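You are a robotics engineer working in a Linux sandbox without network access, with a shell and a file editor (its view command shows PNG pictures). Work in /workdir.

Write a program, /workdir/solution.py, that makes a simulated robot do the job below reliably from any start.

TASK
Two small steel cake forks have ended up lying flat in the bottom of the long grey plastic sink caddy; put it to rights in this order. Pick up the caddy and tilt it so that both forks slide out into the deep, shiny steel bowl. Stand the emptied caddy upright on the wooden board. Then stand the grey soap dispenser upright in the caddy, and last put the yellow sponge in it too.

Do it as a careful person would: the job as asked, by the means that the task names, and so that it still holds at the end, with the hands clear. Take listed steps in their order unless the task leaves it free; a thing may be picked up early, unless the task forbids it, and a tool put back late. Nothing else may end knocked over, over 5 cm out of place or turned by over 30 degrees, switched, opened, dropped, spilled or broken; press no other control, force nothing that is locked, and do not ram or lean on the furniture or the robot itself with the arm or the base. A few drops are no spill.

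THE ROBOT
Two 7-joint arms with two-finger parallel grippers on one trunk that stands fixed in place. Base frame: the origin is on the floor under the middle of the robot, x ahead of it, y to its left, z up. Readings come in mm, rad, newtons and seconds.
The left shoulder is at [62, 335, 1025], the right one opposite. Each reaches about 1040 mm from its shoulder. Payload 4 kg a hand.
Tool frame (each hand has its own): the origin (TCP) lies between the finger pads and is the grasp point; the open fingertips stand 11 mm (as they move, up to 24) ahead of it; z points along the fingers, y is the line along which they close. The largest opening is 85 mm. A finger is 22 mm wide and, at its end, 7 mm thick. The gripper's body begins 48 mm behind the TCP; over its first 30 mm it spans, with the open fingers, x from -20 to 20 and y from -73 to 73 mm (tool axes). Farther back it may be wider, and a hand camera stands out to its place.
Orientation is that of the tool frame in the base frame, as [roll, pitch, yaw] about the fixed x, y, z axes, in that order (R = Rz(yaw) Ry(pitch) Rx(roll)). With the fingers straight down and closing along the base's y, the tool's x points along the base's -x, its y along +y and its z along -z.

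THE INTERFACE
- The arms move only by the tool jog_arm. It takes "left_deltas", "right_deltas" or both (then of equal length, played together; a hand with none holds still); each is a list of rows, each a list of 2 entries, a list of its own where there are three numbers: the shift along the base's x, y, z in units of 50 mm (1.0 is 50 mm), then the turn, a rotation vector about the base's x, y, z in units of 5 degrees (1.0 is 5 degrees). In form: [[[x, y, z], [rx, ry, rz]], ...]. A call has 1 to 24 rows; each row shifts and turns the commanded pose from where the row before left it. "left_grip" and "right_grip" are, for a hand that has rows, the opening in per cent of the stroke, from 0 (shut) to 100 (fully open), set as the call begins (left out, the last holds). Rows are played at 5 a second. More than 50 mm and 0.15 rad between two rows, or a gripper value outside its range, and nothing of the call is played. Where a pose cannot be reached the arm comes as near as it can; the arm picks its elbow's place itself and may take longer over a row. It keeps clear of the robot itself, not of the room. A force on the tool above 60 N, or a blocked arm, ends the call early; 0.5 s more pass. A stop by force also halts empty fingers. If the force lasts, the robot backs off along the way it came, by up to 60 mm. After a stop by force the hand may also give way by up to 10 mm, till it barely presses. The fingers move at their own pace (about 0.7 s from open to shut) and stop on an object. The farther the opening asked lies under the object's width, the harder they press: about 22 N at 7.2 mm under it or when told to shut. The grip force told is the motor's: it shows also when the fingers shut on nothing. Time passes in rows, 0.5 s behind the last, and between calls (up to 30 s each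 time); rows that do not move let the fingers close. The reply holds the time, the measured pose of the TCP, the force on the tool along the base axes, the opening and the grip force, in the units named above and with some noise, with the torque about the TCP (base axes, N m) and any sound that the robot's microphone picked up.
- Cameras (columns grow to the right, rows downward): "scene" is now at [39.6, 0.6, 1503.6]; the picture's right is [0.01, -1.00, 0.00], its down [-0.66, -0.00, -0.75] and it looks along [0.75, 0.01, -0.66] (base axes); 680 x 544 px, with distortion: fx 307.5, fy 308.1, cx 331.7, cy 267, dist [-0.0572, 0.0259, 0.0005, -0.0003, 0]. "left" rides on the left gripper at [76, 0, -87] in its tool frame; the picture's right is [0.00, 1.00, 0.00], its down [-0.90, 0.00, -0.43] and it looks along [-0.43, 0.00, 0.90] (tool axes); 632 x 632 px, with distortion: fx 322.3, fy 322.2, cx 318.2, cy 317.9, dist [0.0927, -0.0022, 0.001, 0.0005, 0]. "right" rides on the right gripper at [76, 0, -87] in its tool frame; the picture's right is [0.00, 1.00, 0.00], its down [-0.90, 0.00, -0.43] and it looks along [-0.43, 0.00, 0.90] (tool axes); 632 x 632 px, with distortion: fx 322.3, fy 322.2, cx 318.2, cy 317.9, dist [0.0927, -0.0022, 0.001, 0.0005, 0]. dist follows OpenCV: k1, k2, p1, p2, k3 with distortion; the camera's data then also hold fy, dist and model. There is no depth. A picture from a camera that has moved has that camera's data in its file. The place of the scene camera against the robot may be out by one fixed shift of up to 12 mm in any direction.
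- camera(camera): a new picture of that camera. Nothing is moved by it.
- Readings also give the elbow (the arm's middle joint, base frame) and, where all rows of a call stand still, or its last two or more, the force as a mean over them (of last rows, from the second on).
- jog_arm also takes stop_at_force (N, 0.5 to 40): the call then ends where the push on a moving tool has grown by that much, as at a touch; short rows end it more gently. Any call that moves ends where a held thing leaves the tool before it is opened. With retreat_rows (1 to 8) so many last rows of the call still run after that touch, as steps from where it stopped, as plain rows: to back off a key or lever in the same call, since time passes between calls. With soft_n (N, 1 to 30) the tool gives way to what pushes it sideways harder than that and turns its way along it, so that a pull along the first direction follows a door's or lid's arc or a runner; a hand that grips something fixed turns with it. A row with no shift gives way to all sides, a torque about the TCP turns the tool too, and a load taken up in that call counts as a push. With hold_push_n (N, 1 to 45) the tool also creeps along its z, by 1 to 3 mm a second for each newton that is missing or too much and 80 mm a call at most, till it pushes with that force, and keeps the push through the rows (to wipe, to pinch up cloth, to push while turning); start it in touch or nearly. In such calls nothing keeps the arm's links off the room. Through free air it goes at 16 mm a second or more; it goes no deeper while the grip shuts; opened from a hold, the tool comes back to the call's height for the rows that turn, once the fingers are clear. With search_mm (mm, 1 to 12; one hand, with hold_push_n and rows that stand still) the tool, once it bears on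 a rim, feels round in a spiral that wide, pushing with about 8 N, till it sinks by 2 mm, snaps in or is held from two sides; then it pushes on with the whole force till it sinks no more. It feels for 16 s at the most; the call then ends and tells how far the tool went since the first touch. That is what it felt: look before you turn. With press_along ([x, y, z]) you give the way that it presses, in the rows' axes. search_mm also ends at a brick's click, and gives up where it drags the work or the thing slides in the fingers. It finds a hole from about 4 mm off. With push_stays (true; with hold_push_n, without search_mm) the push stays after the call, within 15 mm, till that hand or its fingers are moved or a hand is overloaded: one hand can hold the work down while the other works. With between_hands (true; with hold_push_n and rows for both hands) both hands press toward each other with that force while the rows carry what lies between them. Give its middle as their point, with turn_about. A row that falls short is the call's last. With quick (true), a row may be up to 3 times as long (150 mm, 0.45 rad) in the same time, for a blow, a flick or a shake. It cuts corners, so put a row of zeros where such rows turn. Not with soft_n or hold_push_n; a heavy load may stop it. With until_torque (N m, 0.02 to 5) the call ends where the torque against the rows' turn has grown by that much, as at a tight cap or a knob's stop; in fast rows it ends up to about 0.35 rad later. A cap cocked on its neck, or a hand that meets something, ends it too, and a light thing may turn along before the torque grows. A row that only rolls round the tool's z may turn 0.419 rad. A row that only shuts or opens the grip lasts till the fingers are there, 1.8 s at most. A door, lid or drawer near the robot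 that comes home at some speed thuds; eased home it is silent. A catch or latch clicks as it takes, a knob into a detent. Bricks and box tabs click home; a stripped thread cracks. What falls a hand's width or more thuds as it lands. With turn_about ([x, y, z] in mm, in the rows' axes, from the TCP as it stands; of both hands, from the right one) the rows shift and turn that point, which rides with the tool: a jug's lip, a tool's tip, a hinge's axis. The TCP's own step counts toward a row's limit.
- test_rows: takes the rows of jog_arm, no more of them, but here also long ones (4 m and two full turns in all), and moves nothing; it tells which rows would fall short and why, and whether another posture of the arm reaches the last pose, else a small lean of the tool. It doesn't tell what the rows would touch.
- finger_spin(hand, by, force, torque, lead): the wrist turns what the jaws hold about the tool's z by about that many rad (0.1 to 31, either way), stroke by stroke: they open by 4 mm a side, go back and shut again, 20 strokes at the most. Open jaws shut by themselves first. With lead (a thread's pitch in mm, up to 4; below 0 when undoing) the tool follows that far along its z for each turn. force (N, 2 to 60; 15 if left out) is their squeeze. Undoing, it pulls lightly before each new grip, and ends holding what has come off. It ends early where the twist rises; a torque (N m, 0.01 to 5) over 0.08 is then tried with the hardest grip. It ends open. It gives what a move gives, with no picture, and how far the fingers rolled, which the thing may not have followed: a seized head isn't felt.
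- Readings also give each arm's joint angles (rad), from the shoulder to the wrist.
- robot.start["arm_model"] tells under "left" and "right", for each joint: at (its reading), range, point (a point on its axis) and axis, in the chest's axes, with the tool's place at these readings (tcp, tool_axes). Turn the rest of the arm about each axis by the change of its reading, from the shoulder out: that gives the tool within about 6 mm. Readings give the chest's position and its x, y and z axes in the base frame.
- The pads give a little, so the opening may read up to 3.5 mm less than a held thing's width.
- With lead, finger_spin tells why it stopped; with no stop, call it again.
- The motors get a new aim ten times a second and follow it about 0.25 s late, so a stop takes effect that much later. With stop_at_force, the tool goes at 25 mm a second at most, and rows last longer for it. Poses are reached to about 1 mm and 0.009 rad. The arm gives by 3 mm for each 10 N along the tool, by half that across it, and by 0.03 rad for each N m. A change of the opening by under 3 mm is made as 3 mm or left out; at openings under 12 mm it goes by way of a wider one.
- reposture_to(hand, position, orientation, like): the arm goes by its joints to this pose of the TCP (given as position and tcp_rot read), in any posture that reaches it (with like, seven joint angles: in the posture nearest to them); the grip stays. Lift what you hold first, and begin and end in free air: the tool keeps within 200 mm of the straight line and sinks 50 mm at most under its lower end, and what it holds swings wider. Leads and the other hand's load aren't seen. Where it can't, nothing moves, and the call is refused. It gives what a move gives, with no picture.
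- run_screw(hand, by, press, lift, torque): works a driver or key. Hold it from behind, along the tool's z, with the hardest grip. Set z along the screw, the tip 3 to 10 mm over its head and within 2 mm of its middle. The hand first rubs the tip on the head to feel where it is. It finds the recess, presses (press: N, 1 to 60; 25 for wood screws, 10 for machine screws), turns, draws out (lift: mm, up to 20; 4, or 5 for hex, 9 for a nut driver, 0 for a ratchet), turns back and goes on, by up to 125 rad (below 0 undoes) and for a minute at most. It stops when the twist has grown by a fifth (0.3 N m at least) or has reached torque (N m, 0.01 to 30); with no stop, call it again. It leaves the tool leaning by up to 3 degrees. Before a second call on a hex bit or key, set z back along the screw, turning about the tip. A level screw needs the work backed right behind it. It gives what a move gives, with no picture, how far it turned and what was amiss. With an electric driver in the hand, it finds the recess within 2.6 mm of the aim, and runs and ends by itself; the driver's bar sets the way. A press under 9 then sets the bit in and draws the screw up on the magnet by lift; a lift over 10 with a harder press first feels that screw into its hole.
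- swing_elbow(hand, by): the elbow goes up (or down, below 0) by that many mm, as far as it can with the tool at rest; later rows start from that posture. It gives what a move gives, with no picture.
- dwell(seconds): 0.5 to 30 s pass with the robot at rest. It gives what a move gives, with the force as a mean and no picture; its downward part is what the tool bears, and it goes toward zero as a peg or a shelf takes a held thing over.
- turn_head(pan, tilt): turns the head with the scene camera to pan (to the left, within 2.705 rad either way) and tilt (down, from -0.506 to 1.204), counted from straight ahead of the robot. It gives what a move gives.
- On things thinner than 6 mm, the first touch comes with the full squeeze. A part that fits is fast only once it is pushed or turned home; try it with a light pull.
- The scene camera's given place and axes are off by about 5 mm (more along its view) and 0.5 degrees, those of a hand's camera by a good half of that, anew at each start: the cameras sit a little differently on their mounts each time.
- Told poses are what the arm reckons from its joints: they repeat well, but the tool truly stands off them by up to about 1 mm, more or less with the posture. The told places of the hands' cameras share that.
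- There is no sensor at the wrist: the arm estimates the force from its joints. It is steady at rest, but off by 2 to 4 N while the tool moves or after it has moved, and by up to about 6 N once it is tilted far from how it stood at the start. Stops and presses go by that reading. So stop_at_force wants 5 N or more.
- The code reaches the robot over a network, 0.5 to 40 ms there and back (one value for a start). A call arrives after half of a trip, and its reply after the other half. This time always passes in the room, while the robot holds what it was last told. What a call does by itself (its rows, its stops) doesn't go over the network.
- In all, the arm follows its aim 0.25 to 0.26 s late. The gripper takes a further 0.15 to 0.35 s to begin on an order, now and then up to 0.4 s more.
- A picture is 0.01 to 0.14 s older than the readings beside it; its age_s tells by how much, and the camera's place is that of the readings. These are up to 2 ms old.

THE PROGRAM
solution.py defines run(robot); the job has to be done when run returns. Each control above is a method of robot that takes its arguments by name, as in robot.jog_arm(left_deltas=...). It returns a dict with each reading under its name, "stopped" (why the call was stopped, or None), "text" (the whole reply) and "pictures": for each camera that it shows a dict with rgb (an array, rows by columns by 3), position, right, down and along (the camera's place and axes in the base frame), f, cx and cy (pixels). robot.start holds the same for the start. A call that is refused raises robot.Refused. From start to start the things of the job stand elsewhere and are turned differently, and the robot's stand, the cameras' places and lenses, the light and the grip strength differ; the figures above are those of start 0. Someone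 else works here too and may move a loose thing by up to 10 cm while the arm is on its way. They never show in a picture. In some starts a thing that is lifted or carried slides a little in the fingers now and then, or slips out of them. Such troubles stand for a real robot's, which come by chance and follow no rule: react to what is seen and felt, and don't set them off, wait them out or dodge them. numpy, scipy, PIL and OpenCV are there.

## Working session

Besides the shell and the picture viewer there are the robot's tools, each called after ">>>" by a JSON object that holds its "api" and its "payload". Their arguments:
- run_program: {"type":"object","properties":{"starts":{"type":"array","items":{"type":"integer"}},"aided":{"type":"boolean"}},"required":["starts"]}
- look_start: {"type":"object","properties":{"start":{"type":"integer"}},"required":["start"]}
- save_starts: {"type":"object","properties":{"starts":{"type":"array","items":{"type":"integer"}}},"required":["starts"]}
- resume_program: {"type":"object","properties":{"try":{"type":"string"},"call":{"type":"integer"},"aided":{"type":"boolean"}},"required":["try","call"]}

Start 0 reads:
time_s: 0.0
left_position: [358.3, 114.3, 1271.9]
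left_tcp_rot: [-3.14, 0.0, 3.141]
left_force: [0.0, 0.0, 0.0]
left_wrist_torque: [0.0, 0.0, 0.0]
left_grip_width: 85.1
left_grip_force: 0.1
left_joint angles: [0.463, 0.223, -0.248, 0.871, 0.061, 2.051, 2.466]
left_elbow: [145.2, 294.2, 1435.0]
right_position: [350.4, -137.2, 1271.9]
right_tcp_rot: [3.142, -0.002, 3.14]
right_force: [0.0, 0.0, 0.0]
right_wrist_torque: [0.0, 0.0, 0.0]
right_grip_width: 85.1
right_grip_force: 0.0
right_joint angles: [0.499, 0.168, -0.113, 0.937, 0.021, 2.039, 2.539]
right_elbow: [122.8, -302.0, 1440.1]
chest position: [-0.1, 0.1, 1024.6]
chest axes: [[1.0, 0.0, 0.0], [0.0, 1.0, 0.0], [0.0, 0.0, 1.0]]
head pan, tilt: [0.007, 0.724]
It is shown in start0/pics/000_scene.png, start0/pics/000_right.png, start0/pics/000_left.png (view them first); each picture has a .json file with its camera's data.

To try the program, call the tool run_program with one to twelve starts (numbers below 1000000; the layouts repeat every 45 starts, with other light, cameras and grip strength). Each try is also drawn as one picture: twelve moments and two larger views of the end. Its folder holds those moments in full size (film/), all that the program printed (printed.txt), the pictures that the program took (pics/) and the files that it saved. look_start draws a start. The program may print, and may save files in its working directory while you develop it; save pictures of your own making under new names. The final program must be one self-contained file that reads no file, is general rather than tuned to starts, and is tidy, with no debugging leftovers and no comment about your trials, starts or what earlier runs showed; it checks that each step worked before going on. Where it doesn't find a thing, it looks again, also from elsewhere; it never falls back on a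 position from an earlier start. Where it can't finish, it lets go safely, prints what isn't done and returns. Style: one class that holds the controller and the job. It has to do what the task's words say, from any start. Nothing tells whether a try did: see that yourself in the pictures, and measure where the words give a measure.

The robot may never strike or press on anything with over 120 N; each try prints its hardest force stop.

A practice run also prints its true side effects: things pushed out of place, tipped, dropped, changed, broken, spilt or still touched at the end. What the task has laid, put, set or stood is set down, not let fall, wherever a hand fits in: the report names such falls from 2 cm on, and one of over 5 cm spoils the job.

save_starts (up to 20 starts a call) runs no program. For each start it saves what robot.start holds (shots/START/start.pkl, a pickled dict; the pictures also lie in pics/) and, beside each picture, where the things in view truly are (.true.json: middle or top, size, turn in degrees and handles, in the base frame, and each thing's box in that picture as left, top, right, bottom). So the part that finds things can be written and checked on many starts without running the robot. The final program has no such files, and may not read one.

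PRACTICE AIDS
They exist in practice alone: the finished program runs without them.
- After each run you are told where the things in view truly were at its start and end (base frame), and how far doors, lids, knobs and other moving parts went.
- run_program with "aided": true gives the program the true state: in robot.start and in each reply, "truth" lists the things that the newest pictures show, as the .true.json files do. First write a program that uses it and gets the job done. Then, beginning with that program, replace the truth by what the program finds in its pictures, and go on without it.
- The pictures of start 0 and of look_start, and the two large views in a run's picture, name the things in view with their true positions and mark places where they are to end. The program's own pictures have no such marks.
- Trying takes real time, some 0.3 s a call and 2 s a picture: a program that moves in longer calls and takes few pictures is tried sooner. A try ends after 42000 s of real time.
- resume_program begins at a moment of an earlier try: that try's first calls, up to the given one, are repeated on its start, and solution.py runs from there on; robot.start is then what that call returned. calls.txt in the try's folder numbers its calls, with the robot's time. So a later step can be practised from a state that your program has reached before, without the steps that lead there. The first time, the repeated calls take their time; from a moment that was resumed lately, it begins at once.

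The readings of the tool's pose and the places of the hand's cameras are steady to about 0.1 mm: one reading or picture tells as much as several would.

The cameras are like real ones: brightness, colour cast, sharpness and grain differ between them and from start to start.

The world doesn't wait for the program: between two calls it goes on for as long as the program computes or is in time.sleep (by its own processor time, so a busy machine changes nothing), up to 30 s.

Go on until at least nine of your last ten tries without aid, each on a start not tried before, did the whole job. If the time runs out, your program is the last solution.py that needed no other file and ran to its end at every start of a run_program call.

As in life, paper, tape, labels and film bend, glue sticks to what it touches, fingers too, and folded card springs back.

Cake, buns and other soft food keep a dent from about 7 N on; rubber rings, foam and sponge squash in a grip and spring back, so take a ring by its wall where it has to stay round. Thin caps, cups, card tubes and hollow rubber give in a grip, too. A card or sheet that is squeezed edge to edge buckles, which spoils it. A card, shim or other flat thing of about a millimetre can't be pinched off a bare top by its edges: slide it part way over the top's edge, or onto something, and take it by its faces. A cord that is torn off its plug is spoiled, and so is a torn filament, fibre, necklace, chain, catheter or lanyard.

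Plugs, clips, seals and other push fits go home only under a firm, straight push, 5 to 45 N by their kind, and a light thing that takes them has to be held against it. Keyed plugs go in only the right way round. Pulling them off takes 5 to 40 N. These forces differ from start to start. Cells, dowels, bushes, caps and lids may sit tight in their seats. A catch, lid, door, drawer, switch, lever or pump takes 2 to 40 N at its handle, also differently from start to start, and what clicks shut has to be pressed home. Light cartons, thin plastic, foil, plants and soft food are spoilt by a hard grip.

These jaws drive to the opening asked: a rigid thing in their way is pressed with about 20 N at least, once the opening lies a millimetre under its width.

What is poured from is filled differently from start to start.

```bash
cd /workdir && ls -laR . | head -50 && cat start0/pics/*.json && python3 -c "import cv2, numpy, scipy; print(cv2.__version__, numpy.__version__, scipy.__version__)"; nproc; free -g
```

```text
.:
total 16
drwxr-xr-x  4 agent agent 4096 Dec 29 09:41 .
drwxr-xr-x 22 root  root  4096 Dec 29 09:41 ..
drwxr-xr-x  2 agent agent 4096 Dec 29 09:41 pics
drwxr-xr-x  3 agent agent 4096 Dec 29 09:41 start0

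./pics:
total 8
drwxr-xr-x 2 agent agent 4096 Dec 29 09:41 .
drwxr-xr-x 4 agent agent 4096 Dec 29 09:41 ..

./start0:
total 12
drwxr-xr-x 3 agent agent 4096 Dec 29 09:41 .
drwxr-xr-x 4 agent agent 4096 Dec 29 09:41 ..
drwxr-xr-x 2 agent agent 4096 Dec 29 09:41 pics

./start0/pics:
total 1536
drwxr-xr-x 2 agent agent   4096 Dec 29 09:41 .
drwxr-xr-x 3 agent agent   4096 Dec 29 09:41 ..
-rw-r--r-- 1 agent agent    270 Jan  1  1970 000_left.json
-rw-r--r-- 1 agent agent 514708 Jan  1  1970 000_left.png
-rw-r--r-- 1 agent agent    273 Jan  1  1970 000_right.json
-rw-r--r-- 1 agent agent 458015 Jan  1  1970 000_right.png
-rw-r--r-- 1 agent agent    268 Jan  1  1970 000_scene.json
-rw-r--r-- 1 agent agent 574873 Jan  1  1970 000_scene.png
{"position": [281.6, 113.9, 1358.4], "right": [0.0002, 1.0, -0.0013], "down": [0.9022, 0.0004, 0.4314], "along": [0.4314, -0.0012, -0.9022], "f": 322.3, "cx": 318.2, "cy": 317.9, "fy": 322.2, "dist": [0.0927, -0.0022, 0.001, 0.0005, 0], "model": "radial", "age_s": 0.03}{"position": [274.3, -137.2, 1359.1], "right": [0.0015, 1.0, -0.0002], "down": [0.9029, -0.0012, 0.4298], "along": [0.4298, -0.0007, -0.9029], "f": 322.3, "cx": 318.2, "cy": 317.9, "fy": 322.2, "dist": [0.0927, -0.0022, 0.001, 0.0005, 0], "model": "radial", "age_s": 0.019}{"position": [39.6, 0.6, 1503.6], "right": [0.0067, -1.0, 0.0], "down": [-0.6622, -0.0044, -0.7493], "along": [0.7493, 0.005, -0.6622], "f": 307.5, "cx": 331.7, "cy": 267.0, "fy": 308.1, "dist": [-0.0572, 0.0259, 0.0005, -0.0003, 0], "model": "radial", "age_s": 0.041}4.12.0 2.3.5 1.16.1
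2
               total        used        free      shared  buff/cache   available
Mem:               3           0           3           0           0           3
Swap:              0           0           0
```

View /workdir/start0/pics/000_scene.png

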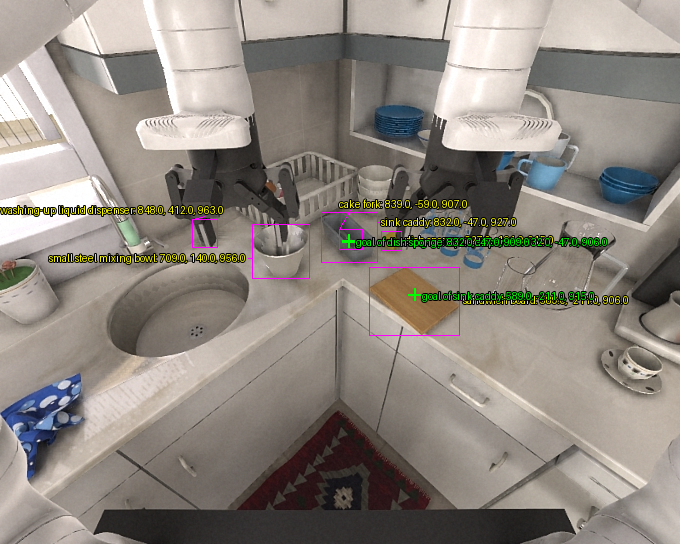

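View /workdir/start0/pics/000_right.png

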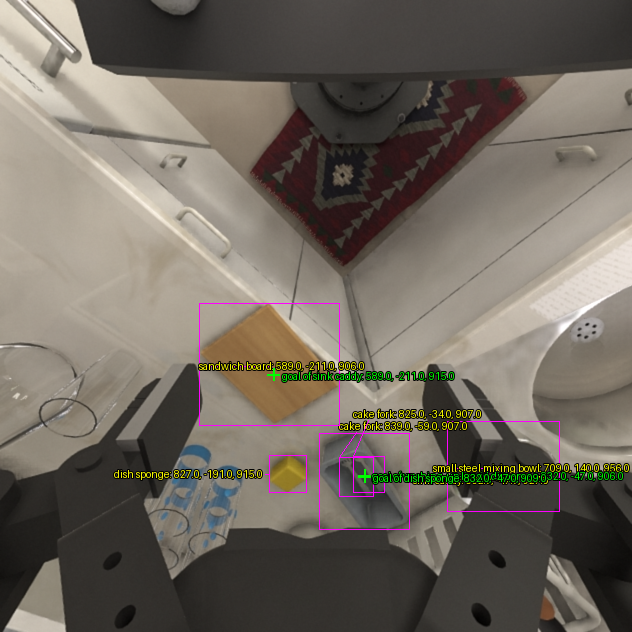

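View /workdir/start0/pics/000_left.png

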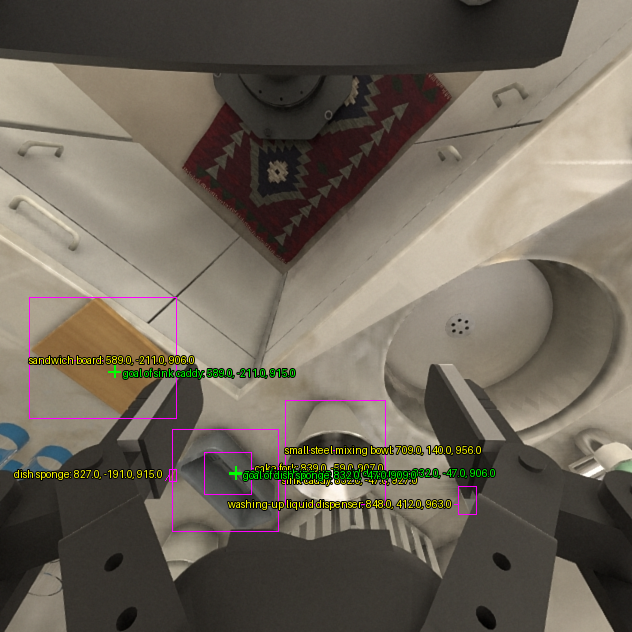

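>>> {"api": "save_starts", "payload": {"starts": [0,1,2,3,4,5,6,7,8,9,10,11,12,13,14,15,16,17,18,19]}}

```text
shots/0: start.pkl, pics/000_scene.true.json, pics/000_right.true.json, pics/000_left.true.json
shots/1: start.pkl, pics/000_scene.true.json, pics/000_right.true.json, pics/000_left.true.json
shots/2: start.pkl, pics/000_scene.true.json, pics/000_right.true.json, pics/000_left.true.json
shots/3: start.pkl, pics/000_scene.true.json, pics/000_right.true.json, pics/000_left.true.json
shots/4: start.pkl, pics/000_scene.true.json, pics/000_right.true.json, pics/000_left.true.json
shots/5: start.pkl, pics/000_scene.true.json, pics/000_right.true.json, pics/000_left.true.json
shots/6: start.pkl, pics/000_scene.true.json, pics/000_right.true.json, pics/000_left.true.json
shots/7: start.pkl, pics/000_scene.true.json, pics/000_right.true.json, pics/000_left.true.json
shots/8: start.pkl, pics/000_scene.true.json, pics/000_right.true.json, pics/000_left.true.json
shots/9: start.pkl, pics/000_scene.true.json, pics/000_right.true.json, pics/000_left.true.json
shots/10: start.pkl, pics/000_scene.true.json, pics/000_right.true.json, pics/000_left.true.json
shots/11: start.pkl, pics/000_scene.true.json, pics/000_right.true.json, pics/000_left.true.json
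shots/12: start.pkl, pics/000_scene.true.json, pics/000_right.true.json, pics/000_left.true.json
shots/13: start.pkl, pics/000_scene.true.json, pics/000_right.true.json, pics/000_left.true.json
shots/14: start.pkl, pics/000_scene.true.json, pics/000_right.true.json, pics/000_left.true.json
shots/15: start.pkl, pics/000_scene.true.json, pics/000_right.true.json, pics/000_left.true.json
shots/16: start.pkl, pics/000_scene.true.json, pics/000_right.true.json, pics/000_left.true.json
shots/17: start.pkl, pics/000_scene.true.json, pics/000_right.true.json, pics/000_left.true.json
shots/18: start.pkl, pics/000_scene.true.json, pics/000_right.true.json, pics/000_left.true.json
shots/19: start.pkl, pics/000_scene.true.json, pics/000_right.true.json, pics/000_left.true.json
```

```bash
cd /workdir && ls -R shots/0 && cat shots/0/pics/000_scene.true.json && python3 -c "
import pickle
s=pickle.load(open('shots/0/start.pkl','rb'))
for k,v in s.items():
    if k=='pictures':
        for c,p in v.items(): print(c,{kk:(vv if kk!='rgb' else vv.shape) for kk,vv in p.items()})
    else: print(k,repr(v))
"
```

```text
shots/0:
pics
start.pkl

shots/0/pics:
000_left.json
000_left.png
000_left.true.json
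000_right.json
000_right.png
000_right.true.json
000_scene.json
000_scene.png
000_scene.true.json
{"time_s": 0.0, "things": [{"name": "sink caddy", "centre": [832.0, -47.0, 927.0], "size": [200.0, 85.0, 55.0], "yaw": -150.0, "tilt": 0, "foot_top_z": [900.0, 955.0], "box": [321, 212, 377, 262]}, {"name": "small steel mixing bowl", "centre": [709.0, 140.0, 956.0], "size": [145.0, 148.0, 111.0], "yaw": -45.0, "tilt": 0, "foot_top_z": [900.0, 1011.0], "box": [252, 224, 309, 278]}, {"name": "cake fork", "centre": [839.0, -59.0, 907.0], "size": [130.0, 22.0, 3.0], "yaw": -150.0, "tilt": 0, "foot_top_z": [906.0, 909.0], "box": [339, 229, 362, 249]}, {"name": "cake fork", "centre": [825.0, -34.0, 907.0], "size": [130.0, 22.0, 3.0], "yaw": -150.0, "tilt": 0, "foot_top_z": [906.0, 909.0]}, {"name": "sandwich board", "centre": [589.0, -211.0, 906.0], "size": [190.0, 145.0, 12.0], "yaw": 37.0, "tilt": 0, "foot_top_z": [900.0, 912.0], "box": [369, 267, 459, 335]}, {"name": "washing-up liquid dispenser", "centre": [848.0, 412.0, 963.0], "size": [56.0, 56.0, 125.0], "yaw": -21.0, "tilt": 0, "foot_top_z": [900.0, 1025.0], "box": [192, 219, 217, 247]}, {"name": "sink caddy", "top": [832.0, -47.0, 906.0], "size": [164.0, 49.0], "yaw": -150.0}, {"name": "dish sponge", "centre": [827.0, -191.0, 915.0], "corners": [[862.0, -193.0, 918.0], [825.0, -156.0, 912.0], [793.0, -189.0, 918.0], [829.0, -226.0, 912.0]], "top_z": 930.0, "box": [381, 231, 401, 250]}]}stopped None
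text 'time_s: 0.0\nleft_position: [358.3, 114.3, 1271.9]\nleft_tcp_rot: [-3.14, 0.0, 3.141]\nleft_force: [0.0, 0.0, 0.0]\nleft_wrist_torque: [0.0, 0.0, 0.0]\nleft_grip_width: 85.1\nleft_grip_force: 0.1\nleft_joint angles: [0.463, 0.223, -0.248, 0.871, 0.061, 2.051, 2.466]\nleft_elbow: [145.2, 294.2, 1435.0]\nright_position: [350.4, -137.2, 1271.9]\nright_tcp_rot: [3.142, -0.002, 3.14]\nright_force: [0.0, 0.0, 0.0]\nright_wrist_torque: [0.0, 0.0, 0.0]\nright_grip_width: 85.1\nright_grip_force: 0.0\nright_joint angles: [0.499, 0.168, -0.113, 0.937, 0.021, 2.039, 2.539]\nright_elbow: [122.8, -302.0, 1440.1]\nchest position: [-0.1, 0.1, 1024.6]\nchest axes: [[1.0, 0.0, 0.0], [0.0, 1.0, 0.0], [0.0, 0.0, 1.0]]\nhead pan, tilt: [0.007, 0.724]'
time_s 0.0
left_position [358.3, 114.3, 1271.9]
left_tcp_rot [-3.14, 0.0, 3.141]
left_force [0.0, 0.0, 0.0]
left_wrist_torque [0.0, 0.0, 0.0]
left_grip_width 85.1
left_grip_force 0.1
left_joint angles [0.463, 0.223, -0.248, 0.871, 0.061, 2.051, 2.466]
left_elbow [145.2, 294.2, 1435.0]
right_position [350.4, -137.2, 1271.9]
right_tcp_rot [3.142, -0.002, 3.14]
right_force [0.0, 0.0, 0.0]
right_wrist_torque [0.0, 0.0, 0.0]
right_grip_width 85.1
right_grip_force 0.0
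right_joint angles [0.499, 0.168, -0.113, 0.937, 0.021, 2.039, 2.539]
right_elbow [122.8, -302.0, 1440.1]
chest position [-0.1, 0.1, 1024.6]
chest axes [[1.0, 0.0, 0.0], [0.0, 1.0, 0.0], [0.0, 0.0, 1.0]]
head pan, tilt [0.007, 0.724]
scene {'position': array([3.9600e+01, 6.0000e-01, 1.5036e+03]), 'right': array([ 0.0067, -1.    ,  0.    ]), 'down': array([-0.6622, -0.0044, -0.7493]), 'along': array([ 0.7493,  0.005 , -0.6622]), 'f': 307.5, 'cx': 331.7, 'cy': 267.0, 'fy': 308.1, 'dist': array([-0.0572,  0.0259,  0.0005, -0.0003,  0.    ]), 'model': 'radial', 'age_s': 0.041, 'rgb': (544, 680, 3)}
right {'position': array([ 274.3, -137.2, 1359.1]), 'right': array([ 1.5e-03,  1.0e+00, -2.0e-04]), 'down': array([ 0.9029, -0.0012,  0.4298]), 'along': array([ 4.298e-01, -7.000e-04, -9.029e-01]), 'f': 322.3, 'cx': 318.2, 'cy': 317.9, 'fy': 322.2, 'dist': array([ 0.0927, -0.0022,  0.001 ,  0.0005,  0.    ]), 'model': 'radial', 'age_s': 0.019, 'rgb': (632, 632, 3)}
left {'position': array([ 281.6,  113.9, 1358.4]), 'right': array([ 2.0e-04,  1.0e+00, -1.3e-03]), 'down': array([9.022e-01, 4.000e-04, 4.314e-01]), 'along': array([ 0.4314, -0.0012, -0.9022]), 'f': 322.3, 'cx': 318.2, 'cy': 317.9, 'fy': 322.2, 'dist': array([ 0.0927, -0.0022,  0.001 ,  0.0005,  0.    ]), 'model': 'radial', 'age_s': 0.03, 'rgb': (632, 632, 3)}
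arm_model {'left': {'at': [0.46216, 0.22393, -0.24714, 0.87179, 0.06074, 2.05024, 2.46632], 'range': [[-3.05433, 3.05433], [-2.19911, 2.19911], [-3.05433, 3.05433], [0.03491, 2.53073], [-3.05433, 3.05433], [-2.04204, 2.04204], [-3.05433, 3.05433]], 'point': [[60.0, 330.0, -128.4], [62.4, 334.8, 0.0], [107.1, 319.7, 205.1], [144.8, 294.0, 410.6], [284.9, 173.7, 507.4], [358.1, 114.8, 556.4], [358.1, 114.5, 388.9]], 'axis': [[0.0, 0.0, -1.0], [0.4459, 0.8951, 0.0], [0.1988, -0.099, 0.975], [0.6459, 0.7615, -0.0543], [0.6921, -0.5541, 0.4626], [0.6252, 0.7805, -0.0006], [0.0008, -0.0013, -1.0]], 'slides': [False, False, False, False, False, False, False], 'tcp': [358.2, 114.3, 246.9], 'tool_axes': [[-1.0, 0.0001, -0.0008], [0.0001, 1.0, -0.0013], [0.0008, -0.0013, -1.0]]}, 'right': {'at': [0.49934, 0.1672, -0.11362, 0.93811, 0.02042, 2.03854, 2.53858], 'range': [[-3.05433, 3.05433], [-2.19911, 2.19911], [-3.05433, 3.05433], [0.03491, 2.53073], [-3.05433, 3.05433], [-2.04204, 2.04204], [-3.05433, 3.05433]], 'point': [[60.0, -330.0, -128.4], [62.6, -334.7, 0.0], [96.4, -323.6, 207.4], [123.4, -301.6, 415.0], [273.2, -191.0, 508.9], [351.1, -137.3, 556.5], [350.8, -137.1, 389.1]], 'axis': [[0.0, 0.0, 1.0], [-0.4788, 0.8779, 0.0], [-0.146, -0.0797, -0.9861], [-0.5738, 0.8187, 0.0188], [-0.7362, -0.5056, -0.4498], [-0.5664, 0.8241, 0.0006], [0.0012, 0.0002, 1.0]], 'slides': [False, False, False, False, False, False, False], 'tcp': [350.6, -137.2, 247.0], 'tool_axes': [[-1.0, 0.0009, 0.0012], [0.0009, 1.0, -0.0002], [-0.0012, -0.0002, -1.0]]}}
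```

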